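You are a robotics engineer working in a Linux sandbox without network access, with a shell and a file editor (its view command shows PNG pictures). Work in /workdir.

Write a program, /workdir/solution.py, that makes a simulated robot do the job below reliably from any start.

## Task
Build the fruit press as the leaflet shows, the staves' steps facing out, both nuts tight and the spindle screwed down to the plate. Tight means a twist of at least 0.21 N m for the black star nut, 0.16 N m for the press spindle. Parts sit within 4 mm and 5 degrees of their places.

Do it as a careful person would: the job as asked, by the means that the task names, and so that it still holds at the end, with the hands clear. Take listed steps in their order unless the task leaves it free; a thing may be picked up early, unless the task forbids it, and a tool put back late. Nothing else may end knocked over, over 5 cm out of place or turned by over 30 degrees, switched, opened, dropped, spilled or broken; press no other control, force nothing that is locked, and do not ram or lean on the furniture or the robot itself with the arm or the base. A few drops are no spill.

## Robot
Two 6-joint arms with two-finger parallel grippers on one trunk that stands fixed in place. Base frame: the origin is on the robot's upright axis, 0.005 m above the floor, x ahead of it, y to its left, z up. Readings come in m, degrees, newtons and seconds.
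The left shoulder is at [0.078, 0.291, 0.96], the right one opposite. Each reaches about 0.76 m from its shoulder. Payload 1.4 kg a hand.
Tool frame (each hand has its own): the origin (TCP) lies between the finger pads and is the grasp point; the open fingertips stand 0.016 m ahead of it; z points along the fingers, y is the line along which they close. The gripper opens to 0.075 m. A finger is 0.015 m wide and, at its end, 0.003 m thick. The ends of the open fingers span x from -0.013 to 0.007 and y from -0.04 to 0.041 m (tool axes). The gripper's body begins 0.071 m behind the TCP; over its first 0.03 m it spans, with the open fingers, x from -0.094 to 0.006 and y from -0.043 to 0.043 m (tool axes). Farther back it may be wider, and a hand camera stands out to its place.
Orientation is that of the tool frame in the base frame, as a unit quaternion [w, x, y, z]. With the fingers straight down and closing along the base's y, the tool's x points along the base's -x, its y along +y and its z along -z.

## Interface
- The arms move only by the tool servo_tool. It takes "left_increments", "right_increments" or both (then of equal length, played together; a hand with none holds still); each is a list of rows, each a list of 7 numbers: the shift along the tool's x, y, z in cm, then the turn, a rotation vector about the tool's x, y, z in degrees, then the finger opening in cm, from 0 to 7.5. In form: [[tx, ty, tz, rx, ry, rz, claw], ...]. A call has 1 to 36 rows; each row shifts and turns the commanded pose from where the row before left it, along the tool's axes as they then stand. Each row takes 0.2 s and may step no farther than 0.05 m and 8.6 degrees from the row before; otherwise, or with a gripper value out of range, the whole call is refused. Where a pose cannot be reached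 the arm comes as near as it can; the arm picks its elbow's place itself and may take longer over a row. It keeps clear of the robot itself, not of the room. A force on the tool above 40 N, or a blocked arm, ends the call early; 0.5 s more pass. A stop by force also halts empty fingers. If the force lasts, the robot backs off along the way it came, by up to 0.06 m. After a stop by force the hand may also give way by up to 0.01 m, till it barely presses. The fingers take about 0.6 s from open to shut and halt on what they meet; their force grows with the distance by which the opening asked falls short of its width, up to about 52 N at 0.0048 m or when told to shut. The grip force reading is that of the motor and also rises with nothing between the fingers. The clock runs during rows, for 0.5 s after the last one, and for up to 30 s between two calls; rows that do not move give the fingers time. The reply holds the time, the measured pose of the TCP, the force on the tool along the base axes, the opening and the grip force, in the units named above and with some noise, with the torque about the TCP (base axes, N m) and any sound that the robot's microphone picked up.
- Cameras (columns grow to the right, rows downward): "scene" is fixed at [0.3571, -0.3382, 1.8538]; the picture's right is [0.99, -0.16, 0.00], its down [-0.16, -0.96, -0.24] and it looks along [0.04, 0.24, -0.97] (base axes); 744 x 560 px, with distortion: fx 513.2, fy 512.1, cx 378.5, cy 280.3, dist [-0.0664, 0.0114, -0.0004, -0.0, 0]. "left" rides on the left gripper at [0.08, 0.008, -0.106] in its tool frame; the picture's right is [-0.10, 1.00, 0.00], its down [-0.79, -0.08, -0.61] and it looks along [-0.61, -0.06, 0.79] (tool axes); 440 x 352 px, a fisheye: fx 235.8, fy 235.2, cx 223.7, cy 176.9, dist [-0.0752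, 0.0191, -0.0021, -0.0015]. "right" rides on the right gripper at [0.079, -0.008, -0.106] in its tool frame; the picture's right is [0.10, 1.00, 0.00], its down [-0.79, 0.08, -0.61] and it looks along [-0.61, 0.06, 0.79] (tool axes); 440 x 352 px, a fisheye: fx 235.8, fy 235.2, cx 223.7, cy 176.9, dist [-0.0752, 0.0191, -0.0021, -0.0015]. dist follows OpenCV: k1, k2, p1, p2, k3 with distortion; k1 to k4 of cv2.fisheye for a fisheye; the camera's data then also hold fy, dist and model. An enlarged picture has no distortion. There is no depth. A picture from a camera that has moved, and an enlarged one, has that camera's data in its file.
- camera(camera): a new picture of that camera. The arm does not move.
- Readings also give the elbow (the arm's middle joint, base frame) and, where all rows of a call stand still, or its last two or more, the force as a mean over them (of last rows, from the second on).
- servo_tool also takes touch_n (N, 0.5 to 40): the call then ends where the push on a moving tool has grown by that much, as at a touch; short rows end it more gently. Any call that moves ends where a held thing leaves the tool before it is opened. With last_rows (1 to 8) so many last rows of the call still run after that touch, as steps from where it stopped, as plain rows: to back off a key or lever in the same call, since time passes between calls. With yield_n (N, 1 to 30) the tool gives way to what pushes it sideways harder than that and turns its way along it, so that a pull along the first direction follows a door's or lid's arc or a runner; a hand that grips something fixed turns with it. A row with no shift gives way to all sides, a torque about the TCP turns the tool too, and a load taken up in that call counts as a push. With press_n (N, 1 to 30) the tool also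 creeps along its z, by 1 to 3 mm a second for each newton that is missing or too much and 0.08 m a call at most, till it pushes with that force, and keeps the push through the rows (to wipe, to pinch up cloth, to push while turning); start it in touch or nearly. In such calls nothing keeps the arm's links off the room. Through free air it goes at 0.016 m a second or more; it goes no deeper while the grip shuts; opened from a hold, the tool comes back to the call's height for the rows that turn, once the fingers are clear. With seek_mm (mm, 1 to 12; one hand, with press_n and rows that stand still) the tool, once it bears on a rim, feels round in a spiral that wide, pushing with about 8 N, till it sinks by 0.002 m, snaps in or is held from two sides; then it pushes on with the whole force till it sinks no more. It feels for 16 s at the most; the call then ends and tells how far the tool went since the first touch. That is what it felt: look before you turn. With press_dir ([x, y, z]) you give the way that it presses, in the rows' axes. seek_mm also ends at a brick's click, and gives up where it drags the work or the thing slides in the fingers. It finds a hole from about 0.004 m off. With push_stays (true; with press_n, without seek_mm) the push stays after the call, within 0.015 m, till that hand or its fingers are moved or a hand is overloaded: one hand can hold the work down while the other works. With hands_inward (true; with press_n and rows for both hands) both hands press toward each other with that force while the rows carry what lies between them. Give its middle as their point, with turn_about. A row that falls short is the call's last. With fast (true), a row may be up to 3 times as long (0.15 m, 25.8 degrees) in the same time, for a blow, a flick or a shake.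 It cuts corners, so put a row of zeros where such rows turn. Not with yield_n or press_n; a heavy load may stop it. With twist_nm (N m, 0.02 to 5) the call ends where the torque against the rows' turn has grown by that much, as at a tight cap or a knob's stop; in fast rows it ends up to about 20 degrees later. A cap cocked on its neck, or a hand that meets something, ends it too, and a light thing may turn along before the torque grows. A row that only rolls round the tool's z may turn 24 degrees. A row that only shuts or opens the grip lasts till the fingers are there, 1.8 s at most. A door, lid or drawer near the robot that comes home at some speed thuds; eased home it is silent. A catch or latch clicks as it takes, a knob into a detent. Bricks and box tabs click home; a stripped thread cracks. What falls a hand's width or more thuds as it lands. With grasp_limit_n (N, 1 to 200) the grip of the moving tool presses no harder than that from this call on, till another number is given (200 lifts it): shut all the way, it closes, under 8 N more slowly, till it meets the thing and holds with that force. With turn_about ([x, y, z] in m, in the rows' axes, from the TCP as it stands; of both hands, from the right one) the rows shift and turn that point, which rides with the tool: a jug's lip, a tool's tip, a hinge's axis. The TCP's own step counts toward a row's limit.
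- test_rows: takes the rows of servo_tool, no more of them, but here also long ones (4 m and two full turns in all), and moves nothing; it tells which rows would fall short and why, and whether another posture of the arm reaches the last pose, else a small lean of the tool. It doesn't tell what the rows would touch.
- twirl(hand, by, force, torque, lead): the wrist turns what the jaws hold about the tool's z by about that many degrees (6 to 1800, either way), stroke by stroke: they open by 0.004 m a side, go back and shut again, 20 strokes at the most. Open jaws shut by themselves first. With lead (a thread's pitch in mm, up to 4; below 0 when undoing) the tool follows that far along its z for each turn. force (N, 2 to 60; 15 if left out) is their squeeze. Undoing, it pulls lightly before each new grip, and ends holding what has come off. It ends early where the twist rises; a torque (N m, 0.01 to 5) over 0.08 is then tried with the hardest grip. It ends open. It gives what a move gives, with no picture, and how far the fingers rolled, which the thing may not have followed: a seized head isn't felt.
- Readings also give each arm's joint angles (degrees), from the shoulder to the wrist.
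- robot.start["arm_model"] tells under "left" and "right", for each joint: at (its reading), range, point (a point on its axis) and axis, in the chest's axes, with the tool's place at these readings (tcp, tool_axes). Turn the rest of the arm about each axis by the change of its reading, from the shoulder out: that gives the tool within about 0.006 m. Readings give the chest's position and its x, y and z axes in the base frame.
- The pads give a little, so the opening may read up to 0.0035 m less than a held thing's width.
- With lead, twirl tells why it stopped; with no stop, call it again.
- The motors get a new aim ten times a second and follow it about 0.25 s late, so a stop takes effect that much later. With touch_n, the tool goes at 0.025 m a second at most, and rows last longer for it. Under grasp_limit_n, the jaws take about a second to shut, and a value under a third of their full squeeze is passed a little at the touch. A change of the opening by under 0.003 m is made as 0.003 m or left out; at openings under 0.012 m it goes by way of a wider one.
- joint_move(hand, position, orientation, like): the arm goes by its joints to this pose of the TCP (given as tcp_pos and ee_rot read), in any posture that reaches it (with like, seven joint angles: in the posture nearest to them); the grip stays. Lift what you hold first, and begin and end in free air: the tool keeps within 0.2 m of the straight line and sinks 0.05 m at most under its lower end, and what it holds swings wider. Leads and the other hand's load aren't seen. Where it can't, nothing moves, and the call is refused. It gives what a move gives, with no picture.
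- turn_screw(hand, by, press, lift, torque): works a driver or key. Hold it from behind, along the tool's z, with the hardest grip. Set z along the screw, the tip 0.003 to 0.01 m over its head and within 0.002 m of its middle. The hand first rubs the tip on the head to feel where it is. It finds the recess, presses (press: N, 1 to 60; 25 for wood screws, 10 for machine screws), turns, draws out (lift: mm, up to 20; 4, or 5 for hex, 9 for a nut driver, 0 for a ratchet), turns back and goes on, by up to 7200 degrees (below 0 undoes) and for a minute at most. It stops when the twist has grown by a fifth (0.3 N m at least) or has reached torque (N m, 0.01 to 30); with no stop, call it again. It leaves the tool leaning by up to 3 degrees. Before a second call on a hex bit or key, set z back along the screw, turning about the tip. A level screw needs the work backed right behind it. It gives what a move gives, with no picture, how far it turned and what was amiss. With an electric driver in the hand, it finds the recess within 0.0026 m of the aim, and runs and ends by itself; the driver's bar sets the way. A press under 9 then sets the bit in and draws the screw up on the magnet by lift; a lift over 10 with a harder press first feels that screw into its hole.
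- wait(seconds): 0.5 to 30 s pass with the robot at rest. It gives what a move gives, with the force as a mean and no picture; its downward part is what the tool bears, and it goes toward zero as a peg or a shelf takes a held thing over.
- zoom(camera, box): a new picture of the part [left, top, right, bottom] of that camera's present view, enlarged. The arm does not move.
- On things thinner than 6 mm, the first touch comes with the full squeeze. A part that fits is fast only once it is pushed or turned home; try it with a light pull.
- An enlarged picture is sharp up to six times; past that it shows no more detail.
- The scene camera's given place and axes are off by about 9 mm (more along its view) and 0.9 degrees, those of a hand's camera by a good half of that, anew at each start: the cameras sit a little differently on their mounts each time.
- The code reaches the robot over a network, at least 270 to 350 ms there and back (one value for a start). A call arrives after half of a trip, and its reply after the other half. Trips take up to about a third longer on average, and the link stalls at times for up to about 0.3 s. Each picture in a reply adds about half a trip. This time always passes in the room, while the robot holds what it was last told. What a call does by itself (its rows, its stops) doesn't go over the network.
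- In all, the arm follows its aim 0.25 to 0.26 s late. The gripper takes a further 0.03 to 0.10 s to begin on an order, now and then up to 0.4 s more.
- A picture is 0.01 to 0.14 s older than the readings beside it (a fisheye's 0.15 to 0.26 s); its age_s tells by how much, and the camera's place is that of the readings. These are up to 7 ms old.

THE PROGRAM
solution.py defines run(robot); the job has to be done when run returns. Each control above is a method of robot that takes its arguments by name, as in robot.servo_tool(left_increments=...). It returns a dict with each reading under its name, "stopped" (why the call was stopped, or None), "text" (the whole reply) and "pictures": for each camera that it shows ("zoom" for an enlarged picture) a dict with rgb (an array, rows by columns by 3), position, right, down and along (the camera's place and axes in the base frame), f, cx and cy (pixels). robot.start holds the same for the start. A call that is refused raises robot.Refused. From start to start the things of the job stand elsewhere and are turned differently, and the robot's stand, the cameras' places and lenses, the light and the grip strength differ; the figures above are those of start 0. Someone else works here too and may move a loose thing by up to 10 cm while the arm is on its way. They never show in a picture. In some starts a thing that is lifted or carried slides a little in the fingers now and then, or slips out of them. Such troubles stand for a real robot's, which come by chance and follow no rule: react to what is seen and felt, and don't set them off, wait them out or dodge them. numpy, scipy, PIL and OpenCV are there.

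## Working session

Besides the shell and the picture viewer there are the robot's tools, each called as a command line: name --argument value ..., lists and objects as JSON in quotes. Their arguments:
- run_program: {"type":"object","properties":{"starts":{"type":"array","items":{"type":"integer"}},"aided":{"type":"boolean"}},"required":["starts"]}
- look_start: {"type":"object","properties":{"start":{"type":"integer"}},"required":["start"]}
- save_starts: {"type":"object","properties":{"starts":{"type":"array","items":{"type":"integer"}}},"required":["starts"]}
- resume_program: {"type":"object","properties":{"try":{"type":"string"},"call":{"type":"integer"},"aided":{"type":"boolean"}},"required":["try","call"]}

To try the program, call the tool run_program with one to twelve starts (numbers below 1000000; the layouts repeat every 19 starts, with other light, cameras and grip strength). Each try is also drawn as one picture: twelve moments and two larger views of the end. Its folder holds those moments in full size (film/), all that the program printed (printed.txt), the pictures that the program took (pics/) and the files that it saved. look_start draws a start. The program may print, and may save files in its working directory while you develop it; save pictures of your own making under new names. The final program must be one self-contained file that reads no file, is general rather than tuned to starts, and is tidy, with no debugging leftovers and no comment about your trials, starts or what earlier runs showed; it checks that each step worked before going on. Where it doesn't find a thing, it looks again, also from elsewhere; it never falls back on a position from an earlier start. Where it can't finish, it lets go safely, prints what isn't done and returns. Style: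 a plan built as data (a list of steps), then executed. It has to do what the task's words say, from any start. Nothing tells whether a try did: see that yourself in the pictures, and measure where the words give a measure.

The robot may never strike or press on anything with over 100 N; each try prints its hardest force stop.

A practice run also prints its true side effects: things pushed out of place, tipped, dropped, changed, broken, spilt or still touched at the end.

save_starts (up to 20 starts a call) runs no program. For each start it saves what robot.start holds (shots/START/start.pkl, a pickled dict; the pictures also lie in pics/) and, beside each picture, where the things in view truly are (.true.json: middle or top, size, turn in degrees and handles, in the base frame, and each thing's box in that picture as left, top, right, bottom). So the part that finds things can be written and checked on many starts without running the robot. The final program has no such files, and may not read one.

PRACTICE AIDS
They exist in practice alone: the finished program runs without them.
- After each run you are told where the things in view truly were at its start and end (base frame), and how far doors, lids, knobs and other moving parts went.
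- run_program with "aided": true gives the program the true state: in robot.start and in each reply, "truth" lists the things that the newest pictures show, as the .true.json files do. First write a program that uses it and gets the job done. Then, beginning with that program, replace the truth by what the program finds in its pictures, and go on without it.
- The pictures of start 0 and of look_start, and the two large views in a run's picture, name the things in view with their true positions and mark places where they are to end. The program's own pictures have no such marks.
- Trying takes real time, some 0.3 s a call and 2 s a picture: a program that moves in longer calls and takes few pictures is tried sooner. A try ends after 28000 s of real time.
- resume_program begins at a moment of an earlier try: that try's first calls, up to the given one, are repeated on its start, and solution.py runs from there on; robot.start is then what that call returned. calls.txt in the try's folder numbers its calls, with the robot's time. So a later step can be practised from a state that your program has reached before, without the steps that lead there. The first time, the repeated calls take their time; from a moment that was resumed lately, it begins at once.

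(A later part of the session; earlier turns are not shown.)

```bash
cd /workdir; cat src/f_plan.py; sed -n 1,40p src/g_find.py
```

```text
# ---------------------------------------------------------------- planning

class Thing(Frame):
    """Something in the room."""

    def __init__(self, kind, T, parent):
        super().__init__(T, None, kind.mesh)
        self.kind, self.place, self.tight, self.vacated = kind, None, False, []
        self.put(T, parent)

    def off(self):
        """How far a part is from its place on the press, in the axes of that place."""
        return twist(inv(self.place.T) @ self.T)

    def sits_well(self, mm=4.0, degrees=5.0, thread=0.0):
        off = self.off()
        off[2] -= np.clip(off[2], 0, thread * MM)
        return norm(off[:3]) < mm * MM and norm(off[3:] * (1, 1, self.kind.turns < 8)) < degrees * DEG

    def skin(self):
        return apply(self.T, self.kind.skin)

    def centre(self):
        return apply(self.T, self.mesh.centre)

    def distance(self, points, within):
        """The distance of points from the thing, where that is less than `within`."""
        near = cdist([self.centre()], points)[0] < self.mesh.radius + within
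        distance = within.copy()
        if near.any():
            distance[near] = self.kind.distance(apply(inv(self.T), points[near]))
        return distance


def room(points, obstacles, radius=0.0, enough=0.03):
    """The least gap between the obstacles and each set of balls."""
    radius = np.broadcast_to(radius, points.shape[:-1]).ravel()
    distance = within = radius + enough
    for obstacle in obstacles:
        distance = np.minimum(distance, obstacle.distance(points.reshape(-1, 3), within))
    return (distance - radius).reshape(points.shape[:-1]).min(-1)


def clearance(arm, q, obstacles, opening=None):
    """The least gap round an arm in each posture: with what it holds, or empty at another opening."""
    chain = arm.chain(q)
    gap = room(arm.balls(chain, max(arm.width, arm.opening) if opening is None else opening), obstacles, BALL_RADIUS)
    if opening is None and arm.held:
        gap = np.minimum(gap, room(apply(chain[6] @ arm.held.local, arm.held.kind.skin), obstacles))
    return gap


def displaced(arm, q, shift):
    """A posture with the tool shifted, and otherwise much the same."""
    for _ in range(6):
        chain = arm.chain(q)
        J = jacobian(chain, chain[6, :3, 3]) * np.repeat([1, 0.1], 3)[:, None]
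        q = np.clip(q + np.linalg.solve(J.T @ J + 4e-4 * np.eye(6), shift @ J[:3] / 6), *(JOINT_RANGE + [[3 * DEG], [-3 * DEG]]))
    return q


def route(arm, goal, obstacles):
    """Waypoints in joint space that keep clear of the obstacles, or None."""
    ends = np.array([arm.q, goal])
    tight = np.minimum(clearance(arm, ends, obstacles), 0.022) - 0.002
    if tight[1] < -0.006:
        return None
    span = np.array([0.5, 0.5, 0.4, 0.24, 0.17, 0.1])
    nodes = [*ends, *[displaced(arm, q, h * Z) for q in (*ends, ends.mean(0)) for h in (0.04, 0.09, 0.16, 0.26)]]
    rng = np.random.default_rng(0)
    for extra, slope, wide in ((0, 0.2, 0.02), (0, 0.03, 0.02), (40, 0.03, 0.016), (40, 0, 0.008)):
        nodes += [nodes[k % 14] + rng.normal(0, 18 * DEG, 6) for k in range(extra)]
        nodes += [displaced(arm, arm.q, np.r_[aside, h]) for aside in rng.uniform(-0.15, 0.15, (extra // 2, 2)) for h in (0, 0.16)]
        points = np.array([q for k, q in enumerate(nodes) if k < 2 or (in_range(q) and clearance(arm, q, obstacles) > 0.008)])
        cost = cdist(points * span, points * span) + 0.05
        known = set()
        while True:
            length, before = dijkstra(cost, indices=1, return_predecessors=True)
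            if length[0] > 100:
                break
            way = [0]
            while way[-1] != 1:
                way.append(before[way[-1]])
            legs = [leg for leg in zip(way, way[1:]) if leg not in known]
            if not legs:
                return points[way[1:]]
            a, b = legs[0]
            q = np.linspace(points[a], points[b], int(cost[a, b] / 0.012))
            needed = np.minimum((tight + slope * cdist(q * span, ends * span)).min(1), wide)
            if (clearance(arm, q, obstacles) < needed).any():
                cost[a, b] = cost[b, a] = 1000
            known.add((a, b))
    return None


def viewpoints(arm, target, obstacles, distances, rolls=(0,)):
    """Free postures from which the hand's camera sees a point beside its fingers, and where the camera then is."""
    heading, slant, distance, roll = grid(np.arange(0, 360, 15) * DEG, np.arange(10, 75, 12) * DEG, distances, rolls).T
    sight = tool_axes(heading, slant, roll * DEG)
    place = target - sight[:, :, 2] * distance[:, None]
    q = arm.solve(poses(place, sight @ rot(14 * DEG * Y)) @ pose(-arm.eye.frame.local[:3, 3]))
    easy = np.flatnonzero(awkwardness(q) < 0.8)
    free = easy[clearance(arm, q[easy], obstacles, WIDE_OPEN) > 0.025]
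    return q[free], place[free]


KEY_BALLS = (BALL_LINK == 6) & ((BALL_PLACE[:, 2] > 0.014) | (BALL_PLACE[:, 0] > 0.08) | (BALL_PLACE[:, 2] < -0.17))
LIFT, LEAST_GAP = [pose(0.04 * Z)], 0.0012
Carry = namedtuple("Carry", "thing arm grasp to goal")


def rough_costs(world, kind, places):
    """For each place of a part, the cost of each grasp with each arm, heeding only the joints and the table."""
    if len(places) > 60:
        return np.vstack([rough_costs(world, kind, some) for some in np.array_split(places, 2)])
    tools = places[:, None] @ kind.grasps
    costs = np.full((len(places), 2, len(kind.grasps)), np.inf)
    down = tools[..., 2, 2] < 0.2
    for k, arm in enumerate(world.arms):
        costs[:, k][down] = awkwardness(arm.solve(tools[down]))
    some = np.isfinite(costs).any(1)
    low = np.zeros(some.shape, bool)
    low[some] = room(apply(tools[some], BALL_PLACE[KEY_BALLS]), [world.table], BALL_RADIUS[KEY_BALLS]) < 0
    return np.where(low[:, None], np.inf, costs + kind.costs)


def true_costs(world, kind, place, rough, gap, moves, obstacles, care=1.0):
    """The costs at one place, with the fingers `gap` off the part and room for the given moves from there."""
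    costs = np.full(rough.shape, np.inf)
    others = [thing for thing in obstacles if thing is not world.table]
    for k, arm in enumerate(world.arms):
        some = np.flatnonzero(np.isfinite(rough[k]))
        q = arm.solve(np.array([UPRIGHT, *moves])[:, None] @ place @ kind.grasps[some])
        cost = care * awkwardness(q).max(0) + kind.costs[some]
        some, q, cost = some[cost < np.inf], q[:, cost < np.inf], cost[cost < np.inf]
        balls = arm.balls(arm.chain(q), np.minimum(kind.widths[some] + 2 * gap, WIDE_OPEN))
        spare = room(balls, others, BALL_RADIUS, 0.01).min(0)
        rising = balls[0] + np.array([0, 0.015, 0.035])[:, None, None, None] * Z * bool(moves)
        clear = room(rising, [world.table, Thing(kind, place, None)], BALL_RADIUS, 0.001).min(0) > 0
        costs[k, some] = np.where(clear & (spare > 0), cost + 2 * (1 - spare / 0.01) ** 2, np.inf)
    return costs


def free_places(world, kind, obstacles, rests):
    """Poses in which a part can be put down for a while: on the table or, if it is broad, on top of the rack."""
    spots = apply(world.table.T, grid(np.arange(-0.32, 0.1, 0.015), np.arange(-0.56, 0.57, 0.015), [0.0]))
    reach = cdist(spots[:, :2], [arm.root.T[:2, 3] for arm in world.arms]).min(1)
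    others = [thing for thing in obstacles if thing is not world.table]
    spare = room(spots[:, None] + 0.01 * Z, others, enough=0.13)
    spare = np.minimum(spare, apply(inv(world.table.T), spots)[:, 0] + 0.36)
    chosen = []
    for k in np.argsort(np.abs(reach - 0.42) / 4 - spare):
        if 0.25 < reach[k] < 0.68 and spare[k] > 0.035 and all(norm(spots[k] - spot) > 0.04 for spot in chosen):
            chosen.append(spots[k])
    turns = np.array([T for rest in rests for T in kind.yaws(rest, (22.5 if kind.turns == 2 else 45) * DEG)])
    places = np.array([shifted(turns, spot) for spot in chosen[:50]]).reshape(-1, 4, 4)
    skins = apply(places, kind.skin)
    on_top = (np.abs(apply(inv(world.table.T), skins)[..., :2]) < (0.35, 0.62)).all((1, 2))
    places = places[on_top & (room(skins, others) > 0.012)]
    for rack in world.loose(RACK) if kind in (BLACK_HOOP, STEEL_HOOP, PLATE) else ():
        high = np.vstack([rack.T @ shifted(turns[turns[:, 2, 2] > 0.9999], (x, 0, 0.025)) for x in (-0.055, -0.03, 0, 0.03, 0.055)])
        places = np.vstack([places, high[room(apply(high, kind.skin), [thing for thing in others if thing is not rack]) > 0.012]])
    return places


def unsteadiness(world, kind, places):
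    """A cost for putting a part down near the table's edge, or other than in its usual resting pose."""
    alike = np.abs(places[:, None, 2, 2] - np.array(kind.rests)[:, 2, 2]) < 1e-3
    inward = (inv(world.table.T) @ places)[:, 0, 3] + 0.36
    return 8.0 - 3 * alike[:, 0] - 5 * alike.any(1) + 8 * np.maximum(0.13 - inward, 0)


def place_aside(world, arm, wish=None, shun=None):
    """Where to put the held part down: as wished if the hand can, else where it is handy and far from the points `shun`."""
    kind, obstacles = arm.held.kind, world.obstacles(arm)

    def postures(places):
        return arm.solve(np.array([places, shifted(places, 0.04 * Z)]) @ inv(arm.held.local))

    def possible(place):
        q = postures(place)
        return awkwardness(q).max() < np.inf and clearance(arm, q, obstacles, min(arm.width + 0.016, WIDE_OPEN)).min() > -0.0015

    if wish is not None and possible(wish):
        return wish
    hanging = pose(turn=tool_axes(0, 20 * DEG)) @ arm.held.local
    hanging[2, 3] -= min(apply(hanging, kind.skin)[:, 2].min(), -0.02)
    places = free_places(world, kind, obstacles, [*kind.rests[:3], hanging])
    costs = 3 * unsteadiness(world, kind, places) + np.minimum(rough_costs(world, kind, places), 6).min(2).mean(1)
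    if shun is not None:
        costs += 40 * np.maximum(0.3 - cdist(places[:, :3, 3], shun).min(1), 0)
    costs += 12 * sum(norm(places[:, :3, 3] - spot, axis=1) < 0.07 for spot in arm.held.vacated)
    places = (places[:, None] @ yawed(np.arange(kind.turns) * 2 * np.pi / kind.turns)).reshape(-1, 4, 4)
    costs = np.repeat(costs, kind.turns) + awkwardness(postures(places)).max(0)
    for place in filter(possible, places[np.argsort(costs)[:1500]]):
        return place
    raise Blocked(f"there is no room to put the {kind.name} down")


def pick_costs(world, thing, shift=0.0, without=()):
    """The cost of picking a part up with each arm and grasp, were it shifted or were some other things gone."""
    T, others = shifted(thing.T, shift), [other for other in world.at_rest() if other not in (thing, *without)]
    return true_costs(world, thing.kind, T, rough_costs(world, thing.kind, T[None])[0], 0.005, LIFT, others)


def movable(world):
    """The loose parts that can be picked up, at least once the other loose parts are gone."""
    parts = [thing for kind in world.steps for thing in world.loose(kind)]
    return [thing for thing in parts if pick_costs(world, thing, without=parts).min() < 8]


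def cheapest(starts, spots, goals):
    """The best way from a start to a goal by up to two spots: its cost, the rows that it uses and its first hold."""
    to_go = [goals.min(0)]
    for _ in range(2 if len(spots) else 0):
        to_go.append((spots + (spots + to_go[-1]).min(1, keepdims=True)).min(0) + 3)
    totals = starts + np.array(to_go)[:, None]
    hops, start, first_hold = np.unravel_index(totals.argmin(), totals.shape)
    rows, hold = [start], first_hold
    for onward in to_go[:hops][::-1]:
        spot = (spots[:, hold] + (spots + onward).min(1)).argmin()
        hold = (spots[spot] + onward).argmin()
        rows.append(len(starts) + spot)
    return totals.min(), rows + [len(starts) + len(spots) + goals[:, hold].argmin()], first_hold


def plan_carry(world, parts, goals, moves, bias=0.0):
    """The first carry on the best way to bring one of some like parts to one of the goals, or None.

    `moves` lead from a goal to where the hand must also be able to go; `bias` is added to the goals' costs.
    """
    kind, best = parts[0].kind, (np.inf, None)
    rest = [thing for thing in world.things if [thing] != parts]
    for by_table in (False, True):
        places = np.array([*[part.T for part in parts], *(free_places(world, kind, rest, kind.rests[:3]) if by_table else []), *goals])
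        a, b = len(parts), len(places) - len(goals)
        costs, checked = rough_costs(world, kind, places) + 0.3, set()
        flat, unsteady = costs.reshape(len(places), -1), unsteadiness(world, kind, places[a:b])[:, None]
        for _ in range(120):
            total, rows, hold = cheapest(flat[:a], flat[a:b] + unsteady / 2, flat[b:] + bias)
            if total == np.inf:
                break
            if checked.issuperset(rows):
                arm, grasp = divmod(hold, len(kind.grasps))
                carry = Carry(parts[rows[0]], world.arms[arm], grasp, places[rows[1]], rows[1] - b if len(rows) == 2 else None)
                LOG("  plan", kind.name, round(total, 2), rows, carry.arm.hand, grasp, "lean", round(LEANS[grasp % len(LEANS)] / DEG), len(checked))  # DEV
                best = min(best, (total, carry), key=first)
                break
            for row in set(rows) - checked:
                obstacles = [thing for thing in world.things if thing is not parts[row]] if row < a else rest
                gap, ways = (0.005, LIFT) if row < a else (0.012, LIFT) if row < b else (LEAST_GAP, moves)
                costs[row] = true_costs(world, kind, places[row], costs[row], gap, ways, obstacles, 1 if row < b else 2)
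                checked.add(row)
        if best[0] < 4.5:
            break
    return best[1]


def filling_costs(world, kind, places, moves):
    """The cost of filling all places, beginning with each: a part that is in can block the way to the next."""
    options = []
    for place, rough in zip(places, rough_costs(world, kind, places)):
        costs = true_costs(world, kind, place, rough, LEAST_GAP, moves, [t for t in world.things if t not in world.loose(kind)])
        option = []
        for arm, cost in zip(world.arms, costs):
            some = np.isfinite(cost) & (kind.costs < MAKESHIFT)
            balls = arm.balls(arm.chain(arm.solve(place @ kind.grasps[some])), kind.widths[some] + 2 * LEAST_GAP)
            spare = [room(balls, [Thing(kind, other, None)] * (other != place).any().item(), BALL_RADIUS, 0.01) for other in places]
            option.append(np.array([cost[some], *spare]))
        options.append(np.hstack(option))
    count = len(places)
    to_go = np.zeros(2 ** count)
    for filled in range(2 ** count - 2, -1, -1):
        present = np.array([filled >> k & 1 for k in range(count)], bool)
        ways = []
        for k in np.flatnonzero(~present):
            spare = options[k][1:][present].min(0, initial=0.01)
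            cost = np.where(spare > 0, options[k][0] + 2 * (1 - spare / 0.01) ** 2, np.inf)
            ways.append(cost.min(initial=50) + to_go[filled | 1 << k])
        to_go[filled] = min(ways)
    return np.array(ways)


def plan_base_shift(world, pockets):
    """A pull on the base that brings staves, pockets or nuts well within reach, and the parts in its way; None if none helps."""
    base, home, everything, parts = world.base, world.base.T, world.things, set(movable(world))

    def cost(shift):
        swept = [Thing(BASE, shifted(home, part * shift), None) for part in (0.5, 1.1) if shift.any()]
        crowd = [thing for thing in everything if thing.parent is world.level
                 and thing not in (base, world.table) and room(thing.skin(), swept) < min(room(thing.skin(), [base]), 0.005) - 0.001]
        if not parts.issuperset(crowd) or apply(inv(world.table.T), base.skin() + shift)[:, 0].min() < -0.39:
            return np.inf, shift, crowd
        base.put(shifted(home, 0.85 * shift), world.level)
        world.things = [thing for thing in everything if thing not in crowd]
        total = 4 * len(crowd) + 100 * norm(shift) + screwing_cost(world) + filling_costs(world, STAVE, base.T @ pockets, LIFT).min()
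        total += sum(min(pick_costs(world, stave, without=world.loose(STAVE)).min(), 50) for stave in world.loose(STAVE))
        world.things = everything
        base.put(home, world.level)
        LOG("  base shift", shift / MM, total, len(crowd))  # DEV
        return total, shift, crowd

    now = cost(0 * Z)[0]
    if now < 50:
        return None
    ways = -axis_turn(2, bearing(home[:3, 0]) + np.arange(-60, 61, 20) * DEG)[:, :, 1]
    total, *pull = min((cost(length * way) for length in (0.042, 0.07, 0.1) for way in ways), key=first)
    return pull if total < now - 20 else None


Drag = namedtuple("Drag", "cost arm hook start slack shift")


def slides(world, thing):
    """The free, straight slides over the table that bring a part nearer to hand, each with a cost for where it ends."""
    def cost(shift):
        return min(pick_costs(world, thing, shift).min(), 8) + 30 * max(world.reach(thing.centre() + shift) - 0.55, 0)

    skin, others = thing.skin(), [other for other in world.at_rest() if other not in (thing, world.table)]
    least, now, options = min(room(skin, others) - 0.001, 0.005), cost(0.0), []
    for way in axis_turn(2, np.arange(0, 360, 10) * DEG)[:, :, 0]:
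        shifts = np.arange(0.01, 0.165, 0.01)[:, None] * way
        count = np.cumprod(room(skin + shifts[:, None], others) > least).sum()
        options += sorted(((cost(shift), shift) for shift in shifts[1:count][::-2]), key=first)[:1]
    return sorted((option for option in options if option[0] < now - 0.5), key=first)


def plan_drag(world, thing, options, arms, rake=None):
    """How best to make one of a part's slides with the shut fingers, or with the plate held in the pose `rake`; or None."""
    others = [other for other in world.at_rest() if other not in (thing, world.table) and (rake is None or other.kind is not PLATE)]
    blade = PAD[PAD[:, 2] > 0.0155] if rake is None else apply(rake, np.vstack([PLATE.mesh.points[48:144], PLATE.skin]))
    radii, best = np.r_[BALL_RADIUS, np.zeros(len(blade))], None
    for (cost, shift), arm in itertools.product(options, arms):
        if best and best.cost < cost + 1:
            break
        way = unit(shift)
        line = np.r_[thing.centre()[:2], world.table.T[2, 3] + 0.003] + np.arange(-0.13, 0.13, 0.001)[:, None] * way
        solid = room(line[:, None] + 0.005 * Z, [thing]) < 0
        entry = line[np.flatnonzero(solid[1:] & ~solid[:-1]).max(initial=0)]
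        leans = np.arange(24, 85, 6) if world.reach(entry) > 0.35 else np.arange(-60, 25, 12)
        heading, lean, roll, slack, aside = grid(range(-30, 31, 10), leans, range(-100, 101, 25), (8, 12, 17, 26, 40), (0, -32, 32)).T
        R = tool_axes(bearing(entry - arm.root.T[:3, 3]) + heading * DEG, lean * DEG, roll * DEG)
        hook = blade[(R[:, 2] @ blade.T).argmin(1)]
        start = poses(entry + MM * (np.outer(aside, np.cross(way, Z)) - np.outer(slack, way)), R) @ poses(-hook, np.eye(3))
        pull = shift + MM * np.outer(slack, way)
        q = arm.solve(np.array([shifted(start, by) for by in (0, 0.02 * Z, 0.04 * Z, pull / 3, 2 * pull / 3, pull, pull + 0.04 * Z)]))
        total = cost + awkwardness(q).max(0) + slack / 20 + 2 * (aside != 0)
        order = np.argsort(total)[:(total < (best.cost if best else np.inf)).sum()]
        for some in np.array_split(order, len(order) // 100 + 1):
            chain = arm.chain(q[:, some])
            balls = np.concatenate([arm.balls(chain, 0.0 if rake is None else PLATE.widths[0]), apply(chain[6], blade)], -2)
            free = ((room(balls, others, radii, 0.005).min(0) > 0.003) & (room(balls[:3], [thing], radii, 0.005).min(0) > 0.003)
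                    & (room(balls[0], [world.table], radii + 0.008 * (radii > 0.01), 0.005) > -0.001))
            steps = np.arange(0, 0.03, 0.001)
            touches = ((k, room(each + steps[:, None, None] * way, [thing], radii) < 0) for k, each in zip(some[free], balls[0, free]))
            k, touch = next((option for option in touches if option[1].any()), (None, None))
            if k is not None:
                best = Drag(total[k], arm, hook[k], start[k], steps[touch.argmax()] * way, shift)
                LOG("  drag", arm.hand, rake is not None, total[k], cost, shift / MM, heading[k], lean[k], roll[k], slack[k], aside[k], q[0, k] / DEG)  # DEV
                break
    return best


# ---------------------------------------------------------------- finding things by their colours

CELL, CORNER, CELLS, BORDER = 0.004, np.array([0.0, -0.9]), (300, 450), 80


def tumbled(kind):
    """Sets of poses, one for each height, in which a dropped part may stand or lie on other things."""
    rests = [rest for rest in kind.rests if rest[2, 0] <= 0 <= rest[2, 1]]
    slopes = [0 * X] + [slope * DEG * axis for slope in (-30, -14, 14, 30) for axis in (X, Y)]
    leaning = [pose(turn=slope) @ rest for rest in rests for slope in slopes]
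    return [[shifted(T, (height * MM - apply(T, kind.skin)[:, 2].min()) * Z) for T in ways]
            for ways, heights in (([UPRIGHT], (14, 26)), (leaning, (0, 14, 27, 56, 78, 120, 157))) for height in heights]


class Evidence:
    """What the colours in some views say of each place over the table, leaving out what known things explain."""

    def __init__(self, views, height):
        self.views, self.height, self.levels, self.looks = views, height, {}, []
        for view in views:
            looks = [likeness(SHADE * view.colour, material) for material in range(len(LOOKS))]
            grey = np.clip(SHADE * view.colour[..., 0] * 70 + 180, 0, 255).astype(np.uint8)
            ground = cv2.medianBlur(grey, 2 * int(0.012 * view.f / norm(view.camera.T[:3, 3] - view.on_level(view.size / 2, height))) + 3)
            looks[STEEL] = np.minimum(cv2.blur(cv2.absdiff(grey, ground), (3, 3)) / np.float32(10), 1) * (1 - np.maximum(looks[WOOD], looks[RED]))
            looks = [cv2.convertScaleAbs(look, alpha=255) for look in looks]
            looks[BLACK] = looks[GREY] = np.maximum(looks[BLACK], looks[GREY])
            self.looks.append(looks)
        self.open = [np.full(view.size[::-1], 255, np.uint8) for view in views]
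        for view in views:
            self.explain(view.blockers, [view])

    def explain(self, bodies, views):
        self.levels = {}
        for view, looks, unexplained in zip(self.views, self.looks, self.open):
            for body in (body for body in bodies if view in views and view.shows(body)):
                local = apply(inv(view.camera.T) @ body.T, body.mesh.points)
                corners = np.clip(view.pixels(local), -2e4, 2e4).astype(np.int32)[body.mesh.faces]
                ahead = local[body.mesh.faces, 2].min(1) > 0.005
```

```bash
cd /workdir; cat src/b_models.py; cat dev/ed.py
```

```text
# ---------------------------------------------------------------- the things (sizes in mm)

# Sections of a finger in the tool's frame: z, x from, x to, inner face, outer face.
FINGER = np.array([(16, -5.2, 5.0, 0, 2.0), (13.5, -9.3, 7.3, 0, 2.2), (2, -18.4, 6.9, 0, 4.3), (-12, -31.1, 6.9, 0.7, 6.7),
                   (-24, -41.7, 7.2, 1.3, 11.3), (-36, -52.8, 7.2, 2.0, 16.3), (-48, -72.3, 6.8, 2.9, 21.9),
                   (-60, -89.5, 5.1, 3.5, 24.6)])
PAD = np.array([(x, 0, z) for z in range(-8, 17) for x in range(-20, 8)
                if np.interp(-z, -FINGER[:, 0], FINGER[:, 1]) <= x <= np.interp(-z, -FINGER[:, 0], FINGER[:, 2])]) * MM
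LEANS = np.arange(-24, 85, 6) * DEG
UPRIGHT, CENTRE = pose(), [(0, 0)]
ROUND, FLATS = range(0, 360, 15), np.arange(22.5, 360, 45)
MAKESHIFT = 2.5  # the cost from which a grasp serves to move a part about, but not to fit it
PASSING = 3.2  # the cost from which a grasp turns into another one as the fingers shut


def tipped(degrees, x, z, spin=0.0):
    """A resting pose, tipped over about the y axis."""
    return pose(np.array([x, 0, z]) * MM, degrees * DEG * Y) @ yawed(spin * DEG)


def grips(places, headings, low, depth, width, cost=0.0, rest=UPRIGHT, short=0):
    """Grasps from above of a part in one of its resting poses, the fingertips `low` over its foot."""
    found = []
    for place, heading, lean in itertools.product(places, headings, LEANS):
        R = tool_axes(0, lean)
        pad = PAD @ R.T
        patch = pad[pad[:, 2] < pad[:, 2].min() + depth * MM]
        tool = pose([-patch[:, 0].mean() - short * MM, 0, low * MM - pad[:, 2].min()], R)
        found.append((inv(rest) @ yawed(heading * DEG, np.r_[place, 0] * MM) @ tool, width * MM, cost))
    return found


def turning_grips(headings, leans, height, width):
    """Grasps at unusual leans, by which a part that has tipped over can be turned back."""
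    return [(poses(height * MM * Z, tool_axes(heading * DEG, lean * DEG)) @ pose(-13 * MM * Z), width * MM, MAKESHIFT)
            for heading in headings for lean in leans]


class Kind:
    """A sort of thing: how it looks, the room it takes, how it can lie and how it can be held.

    Half a turn about one of the axes `flips` leaves it looking much the same.
    """

    def __init__(self, name, solids, bulk, turns=1, mass=0.0, grasps=(), rests=(UPRIGHT,), squeeze=200, flips=()):
        self.name, self.mesh, self.bulk, self.turns = name, Mesh(solids), bulk, turns
        self.mass, self.rests, self.squeeze = mass, rests, squeeze
        self.flips = [turn_about(self.mesh.centre, np.pi * axis) for axis in flips]
        points, faces = self.mesh.scatter(3000)
        self.skin = points[spread_out(points, int(np.clip(self.mesh.radius * 1100, 30, 120)))]
        normals, materials = self.mesh.normals[faces], self.mesh.material[faces]
        exposed = self.distance(points + np.array([9, 16, 28, 45])[:, None, None] * MM * (normals + Z / 2)).min(0) > -MM
        vague = np.isin(materials, (UNKNOWN, STEEL) if RED in materials else UNKNOWN)
        shown = np.flatnonzero(exposed & (normals[:, 2] > -0.4) & ~vague)[:len(self.skin) + 20]
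        self.samples = (points - 1.5 * MM * normals)[shown], normals[shown], materials[shown]
        self.grasps, self.widths, self.costs = (np.array([g[k] for g in grasps]) for k in range(3))

    def distance(self, points):
        coordinates = np.moveaxis(points, -1, 0).copy()
        return np.min([piece(*coordinates) for piece in self.bulk], 0)

    def yaws(self, rest, step):
        """A resting pose, turned about the upright in all ways that look different."""
        return yawed(np.arange(0, 359 * DEG / (self.turns if abs(rest[2, 2]) > 0.999 else 1), step)) @ rest


def base_solids():
    solids = [box(-125, 125, -149.8, 90.2, 0, 12.2, WOOD), column([(28, 12.2), (26.5, 54)], RED, 24),
              column([(81.8, 54), (81.8, 60)], RED, 48), tube(77.6, 81.85, 54, 70.8, RED, arc=(-83.6, 263.6)),
              ring([(65.3, 60), (70.8, 60), (70.8, 75.9), (66.3, 75.9), (65.3, 74.4)], RED),
              column([(55.8, 60), (55.8, 74.2)], RED, 8, phase=0.5),
              column([(55.8, 74.2), (55.8, 75.2), (54.7, 76.2)], STEEL, 8, phase=0.5),
              box(-11.8, 11.8, -98.3, -77.6, 54, 60, RED), box(-29.5, 29.5, -86.3, -80.3, 12.2, 20, BLACK)]
    for s in (-1, 1):
        solids += [column([(7, 12.2), (7, 178)], STEEL, 20, (102 * s, 0)),
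                   column([(3.9, 178), (3.9, 203.5), (2.7, 205)], STEEL, 16, (102 * s, 0)),
                   box(9.1 * s, 11.8 * s, -98.3, -77.6, 54, 70.8, RED),
                   box(29.5 * s, 35.6 * s, -126.3, -80.3, 12.2, 20, BLACK)]
    for k in range(8):
        A, B = axis_turn(2, np.array([k, k + 1]) * np.pi / 4)
        solids.append(loft([[A @ (51.1, w, z), A @ (64, w, z), B @ (64, -w, z), B @ (51.1, -w, z)]
                            for w, z in ((18.4, 60), (18.4, 74.4), (19.4, 75.9))], RED))
    return solids


def stave_section(z, half, inner, outer):
    x = np.linspace(half, -half, 7)
    return np.c_[np.r_[-half, half, x], np.r_[inner, inner, np.sqrt((58.5 + outer) ** 2 - x * x) - 58.5], np.full(9, z)]


def stave_kind():
    sections = [(0, 18, -6.5, 6.5), (72.8, 18, -6.5, 6.5), (73, 18, -6.5, 2), (91.8, 18, -6.5, 2), (95, 16.5, -5, 0.5)]
    flat = [pose(np.array([0, 47.5 * s, 6.5]) * MM, 90 * DEG * s * X) for s in (1, -1)]
    on_edge = [tipped(90 * s, -47.5 * s, 18) for s in (1, -1)]
    grasps = grips([(0, -2.25)], (0, 180), 77, 15, 8.5) + grips([(0, -3.4)], (90, -90), 78, 14, 36, 0.2, short=4)
    for skew, width, cost in ((20, 21, MAKESHIFT), (35, 28, 4), (47, 32, 4), (58, 35, 5), (78, 36.5, 0.9)):
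        grasps += grips([(0, -3)], (skew, -skew, 180 + skew, 180 - skew), 77, 15, width, cost)
    grasps += grips([(0, -2.25)], [turn + skew for turn in (0, 180) for skew in range(-30, 31, 10)], 77, 15, 18, 4, short=14)
    for s, lying, edgewise in zip((1, -1), flat, on_edge):
        grasps += grips([(0, -16 * s)], (90, -90), 2.5, 9, 36, 1.5, lying)
        grasps += grips([(0, -36 * s), (0, 10 * s), (0, 34 * s)], (90, -90), 2.5, 9, 36, MAKESHIFT, lying)
        for skew in (-40, -20, 20, 40):
            grasps += grips([(0, -20 * s), (0, 20 * s)], (skew + 90, skew - 90), 2.5, 9, 36 + abs(skew) / 1.7, 3 + abs(skew) / 20, lying)
        grasps += grips([(37 * s, -2.25)], (0, 180), 8, 20, 8.5, 1.5, edgewise)
    return Kind("stave", [loft([stave_section(*s) for s in sections], WOOD)],
                [slab(-18, 18, -6.5, 5.5, 0, 73), slab(-18, 18, -6.5, 1.2, 73, 94)], 1, 0.03, grasps,
                [UPRIGHT, *flat, *on_edge], flips=(X, Y, Z))


def hoop_kind(name, inner, outer, lug, material):
    grasps = []
    for s in (-1, 1):
        grasps += grips([(s * (outer + 14), 0)], [90 + 90 * s], 3, 13, 2 * lug)
    for angle in (a for a in range(0, 360, 15) if 25 < a % 180 < 155):
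        place = (inner + outer) / 2 * axis_turn(2, angle * DEG)[:2, 0]
        grasps += grips([place], (angle + 90, angle - 90), 3, 13, outer - inner, 0.5)
    lugs = [box(s * (outer - 0.3), s * (outer + 21.4), -lug, lug, 0, 16, material) for s in (-1, 1)]
    bulk = [drum(inner, outer, 0, 16), slab(outer, outer + 21.5, -lug, lug, 0, 16),
            slab(-outer - 21.5, -outer, -lug, lug, 0, 16)]
    return Kind(name, [tube(inner, outer, 0, 16, material, 64), *lugs], bulk, 2, 0.08, grasps)


def spindle_kind():
    lying, level = tipped(75.2, -45, 4.2, 22.5), tipped(90, -66, 19.1, 22.5)
    grasps = grips(CENTRE, FLATS, 56, 16, 41) + grips([(18.8, 0)], (0, 180), 11, 18, 41, 0.3, lying)
    grasps += turning_grips(FLATS, (-140, -125, 125, 140), 14, 11.2)
    for skew in (-1, 0, 1):
        cost, width = MAKESHIFT + abs(skew), 12 + 9 * abs(skew)
        grasps += grips(CENTRE, 15 * skew + np.array([90, -90]), 27, 11, width, cost, level, short=3)
        grasps += grips([(-27, 0)], 23 * skew + np.array([0, 180]), 3.5, 12, width, cost, lying)
    return Kind("spindle", [column([(3.9, 0), (5.6, 5), (5.6, 60)], STEEL, 20), column([(20.7, 60), (20.7, 72)], BLACK, 8)],
                [drum(0, 6, 0, 60), drum(0, 20.5, 60, 72)], 8, 0.06, grasps, [lying, tipped(180, 0, 72)])


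BASE = Kind("base", base_solids(),
            [slab(-125, 125, -150, 90, 0, 12), drum(0, 82, 54, 71), drum(0, 71, 54, 76), drum(0, 28, 12, 54),
             slab(-12, 12, -99, -77, 54, 71), slab(-36, -29.5, -126, -80, 12, 20), slab(29.5, 36, -126, -80, 12, 20),
             *[drum(0, r, 12, top, x) for x in (-102, 102) for r, top in ((7, 178), (4, 206))]],
            grasps=grips([(0, -90)], (90, -90), 58, 12, 23.6))
CUP = Kind("cup", [tube(25.5, 28, 0, 34, WHITE), column([(25.5, 0), (25.5, 2)], WHITE, 48)], [drum(0, 28, 0, 34)],
           24, 0.03, grips(CENTRE, ROUND, 14, 20, 56) + turning_grips(ROUND, [-42], 17, 56),
           [UPRIGHT, tipped(90, -17, 28)], 15, [Y])
STAVE = stave_kind()
BLACK_HOOP = hoop_kind("black hoop", 66.5, 69.5, 4.6, BLACK)
STEEL_HOOP = hoop_kind("steel hoop", 62.3, 64.9, 4.3, STEEL)
PLATE = Kind("plate", [column([(47.5, 0), (49.5, 2), (49.5, 14)], WOOD, 48), column([(13, 14), (13, 96)], WOOD)],
             [drum(0, 49.5, 0, 14), drum(0, 13, 14, 96)], 24, 0.1,
             grips(CENTRE, ROUND, 78, 18, 26) + grips(CENTRE, ROUND, 84, 12, 26, MAKESHIFT))
BAR = Kind("crossbar", [box(-117.8, 117.8, -15, 15, 0, 16, RED), tube(7.6, 13, 16, 22, BRASS, 24),
                        *[column([(4.3, 15), (4.3, 16.1)], UNKNOWN, 20, (x, 0)) for x in (-102, 102)]],
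           [slab(-118, 118, -15, 15, 0, 15), drum(0, 13, 15, 22)], 2, 0.25,
           [grasp for x in (0, -40, 40, -60, 60, -80, 80, -105, 105) for grasp in grips([(x, 0)], (0, 180), 3, 13, 30, (x / 60) ** 2)]
           + grips(CENTRE, [a for a in ROUND if 40 < a % 180 < 140], 17, 5, 26, 2.4))
NUT = Kind("nut", [column([(9, 0), (9, 4.5)], BLACK, 24), column([(15, 4.5), (15, 16)], BLACK, 8),
                   column([(4.35, 15), (4.35, 16.1)], GREY, 16)], [drum(0, 15, 0, 16)],
           8, 0.015, grips(CENTRE, FLATS, 5, 11, 27.7) + turning_grips(FLATS, [-45], 11, 27.7),
           [UPRIGHT, tipped(90, -8, 13.9, 22.5)], flips=[Y])
SPINDLE = spindle_kind()
HOLDER = Kind("spindle holder", [box(-29.5, 29.5, -29.5, 29.5, 0, 35, GREY), column([(6.5, 34), (6.5, 35.1)], BLACK, 16)],
              [slab(-30, 30, -30, 30, 0, 35)], 4)
RACK_SLOTS = grid(np.array([-1.5, -0.5, 0.5, 1.5]) * 51.3, [-23.5, 23.5])
RACK = Kind("rack", [box(-106.5, 106.5, -45, 45, 0, 25, GREY),
                     *[box(x - 18.6, x + 18.6, y - 7.3, y + 7.3, 24, 25.1, BLACK) for x, y in RACK_SLOTS]],
            [slab(-107, 107, -47, 47, 0, 26)], 2)
SEATS = {(STAVE, RACK): [pose(np.r_[slot, 8] * MM) for slot in RACK_SLOTS], (SPINDLE, HOLDER): [pose(8 * MM * Z)]}
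LEAFLET = Kind("leaflet", [loft([[(x, 0, 2), (x, 150, 260), (x, 153, 258), (x, 3, 0)] for x in (-208, 208)], WHITE)],
               [slab(-220, 220, -10, 15, 0, 310, -30), slab(-220, 220, 70, 190, 0, 130)])
BENCH = Kind("table", [box(-360, 360, -650, 650, -30, 0, TABLE)], [slab(-365, 900, -1500, 1500, -300, 0)], 2)
TRUNK = Kind("trunk", [box(-70, 170, -425, 425, 835, 893, UNKNOWN), column([(30, 893), (30, 1650)], UNKNOWN, 8, (-30, 0))],
             [slab(-70, 175, -430, 430, 825, 900), drum(0, 45, 0, 1700, -30), drum(0, 100, 0, 850),
              drum(0, 55, 890, 1010, 60, -300), drum(0, 55, 890, 1010, 60, 300)])
def sub(f,a,b):
    f='/workdir/src/'+f if '/' not in f else f
    s=open(f).read(); assert s.count(a)==1,(f,a,s.count(a)); open(f,'w').write(s.replace(a,b))
def between(f,a,b,new):
    f='/workdir/src/'+f; s=open(f).read(); i=s.index(a); j=s.index(b,i) if b else len(s); open(f,'w').write(s[:i]+new+s[j:])
```

```bash
cd /workdir; cat tr; cat lr; ./tr 043 200 80 | sed -n 1,80p
```

```text
#!/bin/bash
for d in runs/$1_*; do echo "== ${d#*start} $(grep CHECKPOINT $d/log.txt | tail -1 | cut -d' ' -f5-)"; grep "TROUBLE\|suspect\|searched\|built\|Not done\|REFUSED\|Traceback\|INJECT\|!!" $d/log.txt | grep -v "!!.*left the tool\|None .*stops so far" | sed "s/np.int64//g; s/np.float64//g; s/  */ /g; s/ in its pocket, step outward//; s/; the commanded pose is now the measured one//g; s/\['run:[0-9]*', //; s/'//g" | awk '/searched/{n++; s=$0; next} {if(n) print "   " n "x" s; n=0; print} END{if(n) print "   " n "x" s}' | cut -c1-${2:-170} | head -${3:-14}; done
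#!/bin/bash
# lr dir from to [exclusions]
awk -v a=$2 -v b=$3 '{n=substr($1,2)+0} n>=a&&n<=b' runs/$1/log.txt | grep -v "cand\|nudge\|None .*stops so far${4:+\\|$4}" | sed 's/np.int64//g; s/np.float64//g; s/  */ /g; s/\[ /[/g; s/\(\.[0-9][0-9]\)[0-9]*/\1/g; s/^\[\([0-9]*\) [0-9]*\]/\1/' | cut -c1-150 | awk '/^[0-9]* fit /{f=$0; sub(/.*fit/,"",f); n++; next} {print $0 (n?" |" n "x" f:""); n=0}'
== 1012 real 2394 cpu 170 MB 374
[1170 1803] TROUBLE the spindle in its thread stopped in row 6 (right hand): the held thing left the tool start_thread:56, fetch:181, take:168, pick_up:78, lift2:10, lift:203, glide:197, follow:171, s
   1x[1195 1844] searched [ 0.45 -0.45 0.77] 2 []
[1338 2084] The press is built.
== 1013 real 2241 cpu 148 MB 327
[765 1270] TROUBLE the steel hoop on the staves steps the steel hoop is not where it was expected insert:315, fetch:181, take:168, pick_up:75, reach_for:36, see:53]
   1x[787 1309] searched [ 0.3 -0.68 0.78] 2 []
[840 1384] suspect crossbar 0.498 126.75 [2.04 0.93 0. ]
[915 1504] !! servo_tool None [right hand out of reach, approached as far as the arm can: row 11 (row 11: joint 4 at its end (1 is at the shoulder); short by 0.013 m and 2.0 degrees)]
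[916 1506] TROUBLE the crossbar on the posts the right arm fell short of its way insert:315, fetch:181, take:174, put_down:111, move:59, travel:187, follow:171, send:153]
[1231 1987] The press is built.
== 1014 real 2550 cpu 526 MB 353
[561 819] TROUBLE stave 6 the stave is not where it should be insert_stave:325, insert:317, leave:285, look:216]
[670 1001] TROUBLE stave 7 the stave is not where it was expected insert_stave:325, insert:315, fetch:181, take:168, pick_up:75, reach_for:36, see:53]
   5x[762 1259] searched [ 0.44 -0.29 0.76] 2 []
[847 1436] TROUBLE stave 7 the stave is held the wrong way round insert_stave:325, insert:315, fetch:186]
[929 1579] TROUBLE stave 8 no hand can bring the stave to its place insert_stave:325, insert:315, fetch:181, take:165, free_part:119]
   1x[941 1632] searched [ 0.95 -0. 0.78] 0 []
[947 1632] TROUBLE stave 8 no hand can bring the stave to its place insert_stave:325, insert:315, fetch:181, take:165, free_part:119]
   5x[1032 1911] searched [ 0.44 -0.29 0.76] 2 []
[1032 1911] TROUBLE stave 8 no hand can bring the stave to its place insert_stave:325, insert:315, fetch:181, take:165, free_part:119]
[1032 1911] Not done: stave 8; the black hoop round the staves feet; the steel hoop on the staves steps; the plate in the basket; the crossbar on the posts; the first nut on its thread; the second nut
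== 1015 real 3915 cpu 565 MB 360
   1x[128 218] searched [ 0.19 -0.19 0.75] 2 []
[710 1370] TROUBLE stave 8 the stave is not where it was expected insert_stave:325, insert:315, fetch:181, take:165, free_part:111, draw_near:95, rake_near:86, drag_near:70, drag:61, see:53]
   1x[748 1444] searched [0.67 0.06 0.77] 2 []
[794 1562] TROUBLE stave 8 the stave is not where it was expected insert_stave:325, insert:315, fetch:181, take:165, free_part:111, draw_near:95, rake_near:86, drag_near:70, drag:61, see:53]
   1x[833 1637] searched [0.64 0.01 0.77] 2 []
[927 1872] TROUBLE stave 8 the stave is not where it was expected insert_stave:325, insert:315, fetch:181, take:168, pick_up:75, reach_for:36, see:53]
   1x[955 1927] searched [0.68 0.02 0.77] 2 []
[1082 2192] TROUBLE the black hoop round the staves feet the black hoop is not where it was expected insert:315, fetch:181, take:165, free_part:111, draw_near:95, rake_near:86, drag_near:70, drag:61, 
[1086 2202] !! servo_tool None [left hand out of reach, approached as far as the arm can: row 22 (row 22: joint 4 at its end (1 is at the shoulder); short by 0.005 m and 1.0 degrees)]
[1087 2203] TROUBLE the black hoop round the staves feet the left arm fell short of its way free_hands:50, put_down:111, move:59, travel:187, follow:171, send:153]
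   1x[1123 2259] searched [0.82 0.24 0.77] 2 []
[1161 2341] TROUBLE the black hoop round the staves feet the black hoop is not where it was expected insert:315, fetch:181, take:165, free_part:111, draw_near:95, rake_near:86, drag_near:70, drag:61, 
   1x[1198 2405] searched [0.82 0.26 0.77] 2 []
[1237 2491] TROUBLE the black hoop round the staves feet the black hoop is not where it was expected insert:315, fetch:181, take:165, free_part:111, draw_near:95, rake_near:86, drag_near:70, drag:61, 
   1x[1275 2554] searched [0.81 0.29 0.77] 2 []
[1836 3394] The press is built.
== 1016 real 2066 cpu 120 MB 335
[1151 1702] The press is built.
== 1017 real 2307 cpu 132 MB 392
[862 1357] TROUBLE the plate in the basket stopped in row 6 (right hand): the held thing left the tool insert:315, fetch:184, come:199, move:59, travel:187, follow:171, send:153]
   1x[887 1398] searched [ 0.55 -0.29 0.77] 2 []
[1290 1942] The press is built.
== 1018 real 2463 cpu 358 MB 333
[889 1530] TROUBLE stave 7 the stave does not sit well insert_stave:325, insert:317, leave:292]
[916 1594] TROUBLE stave 8 the fingers did not close properly on the stave insert_stave:325, insert:315, fetch:181, take:168, pick_up:76, take_hold:68]
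[997 1775] TROUBLE stave 7 the stave is not where it was expected insert_stave:325, insert:315, fetch:181, take:165, free_part:111, draw_near:95, rake_near:86, drag_near:70, drag:61, see:53]
   1x[1033 1846] searched [0.63 0.06 0.79] 2 []
[1039 1846] TROUBLE stave 8 no hand can bring the stave to its place insert_stave:325, insert:315, fetch:181, take:165, free_part:119]
   1x[1060 1910] searched [0.63 0.06 0.79] 2 []
[1066 1910] TROUBLE stave 8 no hand can bring the stave to its place insert_stave:325, insert:315, fetch:181, take:165, free_part:119]
   1x[1087 1974] searched [0.63 0.07 0.79] 2 []
[1093 1974] TROUBLE stave 8 no hand can bring the stave to its place insert_stave:325, insert:315, fetch:181, take:165, free_part:119]
[1093 1974] Not done: stave 8; the black hoop round the staves feet; the steel hoop on the staves steps; the plate in the basket; the crossbar on the posts; the first nut on its thread; the second nut
== 1019 real 2187 cpu 127 MB 374
[1272 1744] The press is built.
== 1020 real 3267 cpu 225 MB 354
[1573 2564] TROUBLE the spindle in its thread stopped in row 10 (right hand): the held thing left the tool start_thread:56, fetch:181, take:168, pick_up:78, lift2:10, lift:203, glide:197, follow:171, 
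   1x[1598 2606] searched [ 0.55 -0.44 0.79] 2 []
[1744 2843] TROUBLE the spindle in its thread the spindle does not sit in the fingers start_thread:67, look:214, inspect:94]
[1812 2958] The press is built.
== 1021 real 2138 cpu 127 MB 354
[963 1390] suspect stave 0.236 81.1 [3.03 1.9 0. ]
[1244 1752] The press is built.
== 1022 real 2530 cpu 185 MB 375
[910 1438] TROUBLE the steel hoop on the staves steps the fingers did not close properly on the steel hoop insert:315, fetch:181, take:168, pick_up:76, take_hold:68]
[1431 2138] The press is built.
== 1023 real 2096 cpu 124 MB 337
[836 1345] TROUBLE the plate in the basket stopped in row 9 (right hand): the held thing left the tool insert:315, fetch:181, take:168, pick_up:78, lift2:10, lift:203, glide:197, follow:171, send:153]
   1x[859 1386] searched [ 0.48 -0.32 0.77] 2 []
[927 1479] suspect stave 0.295 62.8 [0.02 2.29 0. ]
[1197 1864] The press is built.
```

```bash
cd /workdir; ./lr 043_start1014 500 562 | tail -50; echo; ./lr 043_start1018 800 890 | tail -50
```

```text
500 settle [-10.82 5.33 -14.95 1.05 3.42 0.05] 19.78
506 seen [-3.77 7.03 15.78 2.42 1.26 0.31] 0.76 |6x 3 (0.61, 363) (0.71, 340)
506 settle [-7.85 1.4 -14.58 0.51 2.68 -0.31] 15.88
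507 settle [-9.03 0.07 -14.15 0.56 2.61 -0.37] 16.47
508 settle [-8.48 1.78 -14.17 0.68 2.88 -0.25] 16.21
509 settle [-8.91 0.37 -14.26 0.68 2.86 -0.25] 16.47
510 settle [-8.49 1.56 -14.2 0.66 2.88 -0.15] 16.20
511 settle [-9.07 -0.13 -14.32 0.73 2.73 -0.29] 16.62
514 seen [-5.02 6.34 15.61 1.9 1.07 0.37] 0.72 |2x 3 (0.59, 316) (0.69, 271)
519 seen [-5.65 5.62 0. 1. 4.38 -0.28] 0.92 |3x 3 (0.52, 317) (0.66, 316)
520 gripped stave 50 36.0 34.9 0.01
529 seen [-4.72 6.91 15.53 3.21 1.21 -0.94] 0.82 |9x 3 (0.63, 294) (0.72, 323)
529 settle [-8.35 0.57 -14.33 1.04 3.27 0.94] 16.14
530 settle [-8. 2.82 -14.44 1.06 2.79 0.86] 16.24
531 settle [-7.93 2.43 -14.32 1.25 2.53 0.03] 15.98
532 settle [-7.84 3.94 -14.72 1.48 2.51 -0.31] 16.63
533 settle [-8.58 2.7 -14.39 1.46 2.54 -0.27] 16.61
534 settle [-8.81 2.36 -14.23 1.48 2.54 -0.24] 16.63
537 seen [-3.56 4.39 15.28 -0.09 0.35 0.62] 0.63 |1x 3 (0.66, 354) (0.71, 288)
537 settle [-5.65 -0.08 -14.08 -0.33 0.15 -0.62] 13.70
538 settle [-5.68 0.15 -14.59 -0.01 0.87 -0.57] 14.10
539 settle [-12.62 5.47 -14.57 1.08 2.49 -0.16] 21.17
540 settle [-12.94 4.81 -14.51 1.1 2.63 -0.24] 21.20
541 settle [-13.17 4.22 -14.7 1.19 2.68 -0.35] 21.33
542 settle [-12.45 5.49 -14.72 1.42 2.82 0.12] 21.13
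545 seen [-3.27 8.86 15.43 0.62 0.55 0.25] 0.70 |2x 3 (0.58, 289) (0.71, 260)
545 settle [-8.98 2.91 -14.23 -0.05 0.83 -0.25] 16.74
546 settle [-9.04 2.68 -14.18 0.62 1.95 -0.66] 16.78
547 settle [-10.02 3.16 -14.25 1.01 2.38 -0.39] 17.83
548 settle [-9.19 4.88 -14.21 1.03 2.36 -0.05] 17.71
549 settle [-9.63 3.83 -14.08 0.85 2.46 0.06] 17.61
550 settle [-9.49 4.29 -14.04 0.89 2.41 0.03] 17.63
556 seen [-2.91 7.23 15.33 0.62 0.64 0.7 ] 0.99 |6x 3 (0.62, 248) (0.72, 324)
561 Setback with stave 6 in its pocket, step outward: the stave is not where it should be |3x 3 (0.22, 220) (0.69, 293)
561 TROUBLE stave 6 in its pocket, step outward the stave is not where it should be ['run:86', 'insert_stave:325', 'insert:317', 'leave:285', 'look:21

823 gripped stave 452 36.5 34.7 0.00
826 seen [2.59 4.64 0.2 1.3 0.39 2.84] 4.32 |1x 3 (0.74, 49) (0.7, 177)
826 settle [-0.74 5.26 1. 0.8 1.1 -2.84] 7.18
827 settle [-0.7 4.34 -2.8 -0.05 1.17 0.11] 6.05
828 settle [-0.34 3.85 -2.32 -0.48 0.17 -0.1 ] 5.22
829 settle [0.41 1.94 1.36 -0.29 0.33 0.18] 2.75
830 settle [0.36 2.34 0.48 0.05 0.18 -0.1 ] 2.99
831 settle [0.55 2.28 0.39 -0.04 0.31 0.03] 2.96
834 seen [2.42 5.26 1.23 2.45 0.41 -0.47] 4.24 |1x 3 (0.76, 52) (0.72, 173)
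834 settle [-1.25 5.65 -0.03 1.71 1.81 0.47] 7.53
835 settle [-0.4 4.42 0.84 -0.31 0.24 0.02] 5.60
836 settle [0.48 3.92 -0.64 0.29 0.7 0.48] 5.01
837 settle [0.6 3.49 -0.07 0.17 0.48 0.18] 4.45
838 settle [0.62 2.86 -0.1 0.29 0.24 -0.19] 3.68
839 settle [0.53 2.64 -0.14 0.13 0.45 0.12] 3.39
842 seen [2.33 5.26 1.77 2.54 0.53 -0.49] 4.15 |1x 3 (0.76, 59) (0.72, 183)
842 settle [-1.32 5.6 -0.57 1.71 1.96 0.49] 7.53
843 settle [-0.65 4.32 0.85 -0.11 0.67 0.08] 5.53
844 settle [1.68 0.71 -0.22 0.77 0.51 -0.5 ] 2.44
845 settle [0.83 2.86 0.72 0.3 0.31 -0.46] 3.80
846 settle [1.11 1.61 0.24 0.39 0.5 -0.34] 2.52
847 settle [1.13 2.07 0.67 0.38 0.29 -0.49] 3.05
850 seen [2.18 4.66 0.95 2.63 0.28 0.16] 4.09 |1x 3 (0.75, 63) (0.69, 185)
855 seen [1.7 4.9 -0. -0.12 -0.09 -1.35] 1.48 |1x 3 (0.77, 62) (0.7, 177)
856 gripped stave 452 36.5 34.7 0.00
859 seen [1.77 3.91 0.1 0.39 0.26 0.7 ] 4.51 |1x 3 (0.76, 61) (0.7, 186)
859 settle [-0.95 4.19 1.1 0.15 0.44 -0.7 ] 5.49
860 settle [-1.27 3.82 0.71 0.24 0.1 0.08] 5.07
861 settle [-0.18 3.13 0.06 0.55 0.03 -0.07] 3.94
862 settle [-0.27 2.91 0.07 0.49 0.1 -0.02] 3.67
863 settle [-0.21 2.93 0.05 0.54 0.12 0. ] 3.70
864 settle [-0.17 2.94 0.06 0.55 0.1 0. ] 3.70
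867 seen [2.03 5.99 1.66 2.53 -0.13 -0.44] 4.29 |1x 3 (0.76, 63) (0.72, 185)
867 settle [-1.99 6. -0.46 2.1 1.43 0.44] 8.20
868 settle [-1.03 5.06 0.53 0.19 0.73 0.28] 6.50
869 settle [-1.04 4.84 0.13 0.35 0.67 0.04] 6.21
870 settle [-0.34 4.23 -0.37 0.62 0.73 0.05] 5.37
871 settle [-0.74 3.88 -0.15 0.59 0.72 0.08] 4.99
872 settle [-0.17 3.72 -0.25 0.7 0.58 -0.09] 4.72
875 seen [2.14 6.31 1.96 2.78 0.26 -0.23] 4.15 |1x 3 (0.76, 68) (0.71, 177)
875 settle [-2.1 6.32 -0.76 2.06 1.89 0.23] 8.67
876 settle [-0.17 3.81 -0.4 -0.25 0.51 -0. ] 4.79
877 settle [0.24 3.08 -0.38 0.11 0.29 -0.4 ] 3.89
878 settle [0.09 3.01 -0.35 0.07 0.29 -0.35] 3.79
879 settle [0.41 3.14 -0.42 0.06 0.3 -0.35] 3.99
880 settle [0.59 3.31 -0.42 0.13 0.32 -0.32] 4.23
883 seen [2.2 5.71 2.15 2.29 0.49 0.09] 3.82 |1x 3 (0.77, 78) (0.74, 189)
888 seen [1.94 5.87 -0.02 -0.08 -0.21 -1.48] 1.46 |1x 3 (0.78, 76) (0.7, 187)
889 Setback with stave 7 in its pocket, step outward: the stave does not sit well
889 TROUBLE stave 7 in its pocket, step outward the stave does not sit well ['run:86', 'insert_stave:325', 'insert:317', 'leave:292']
```

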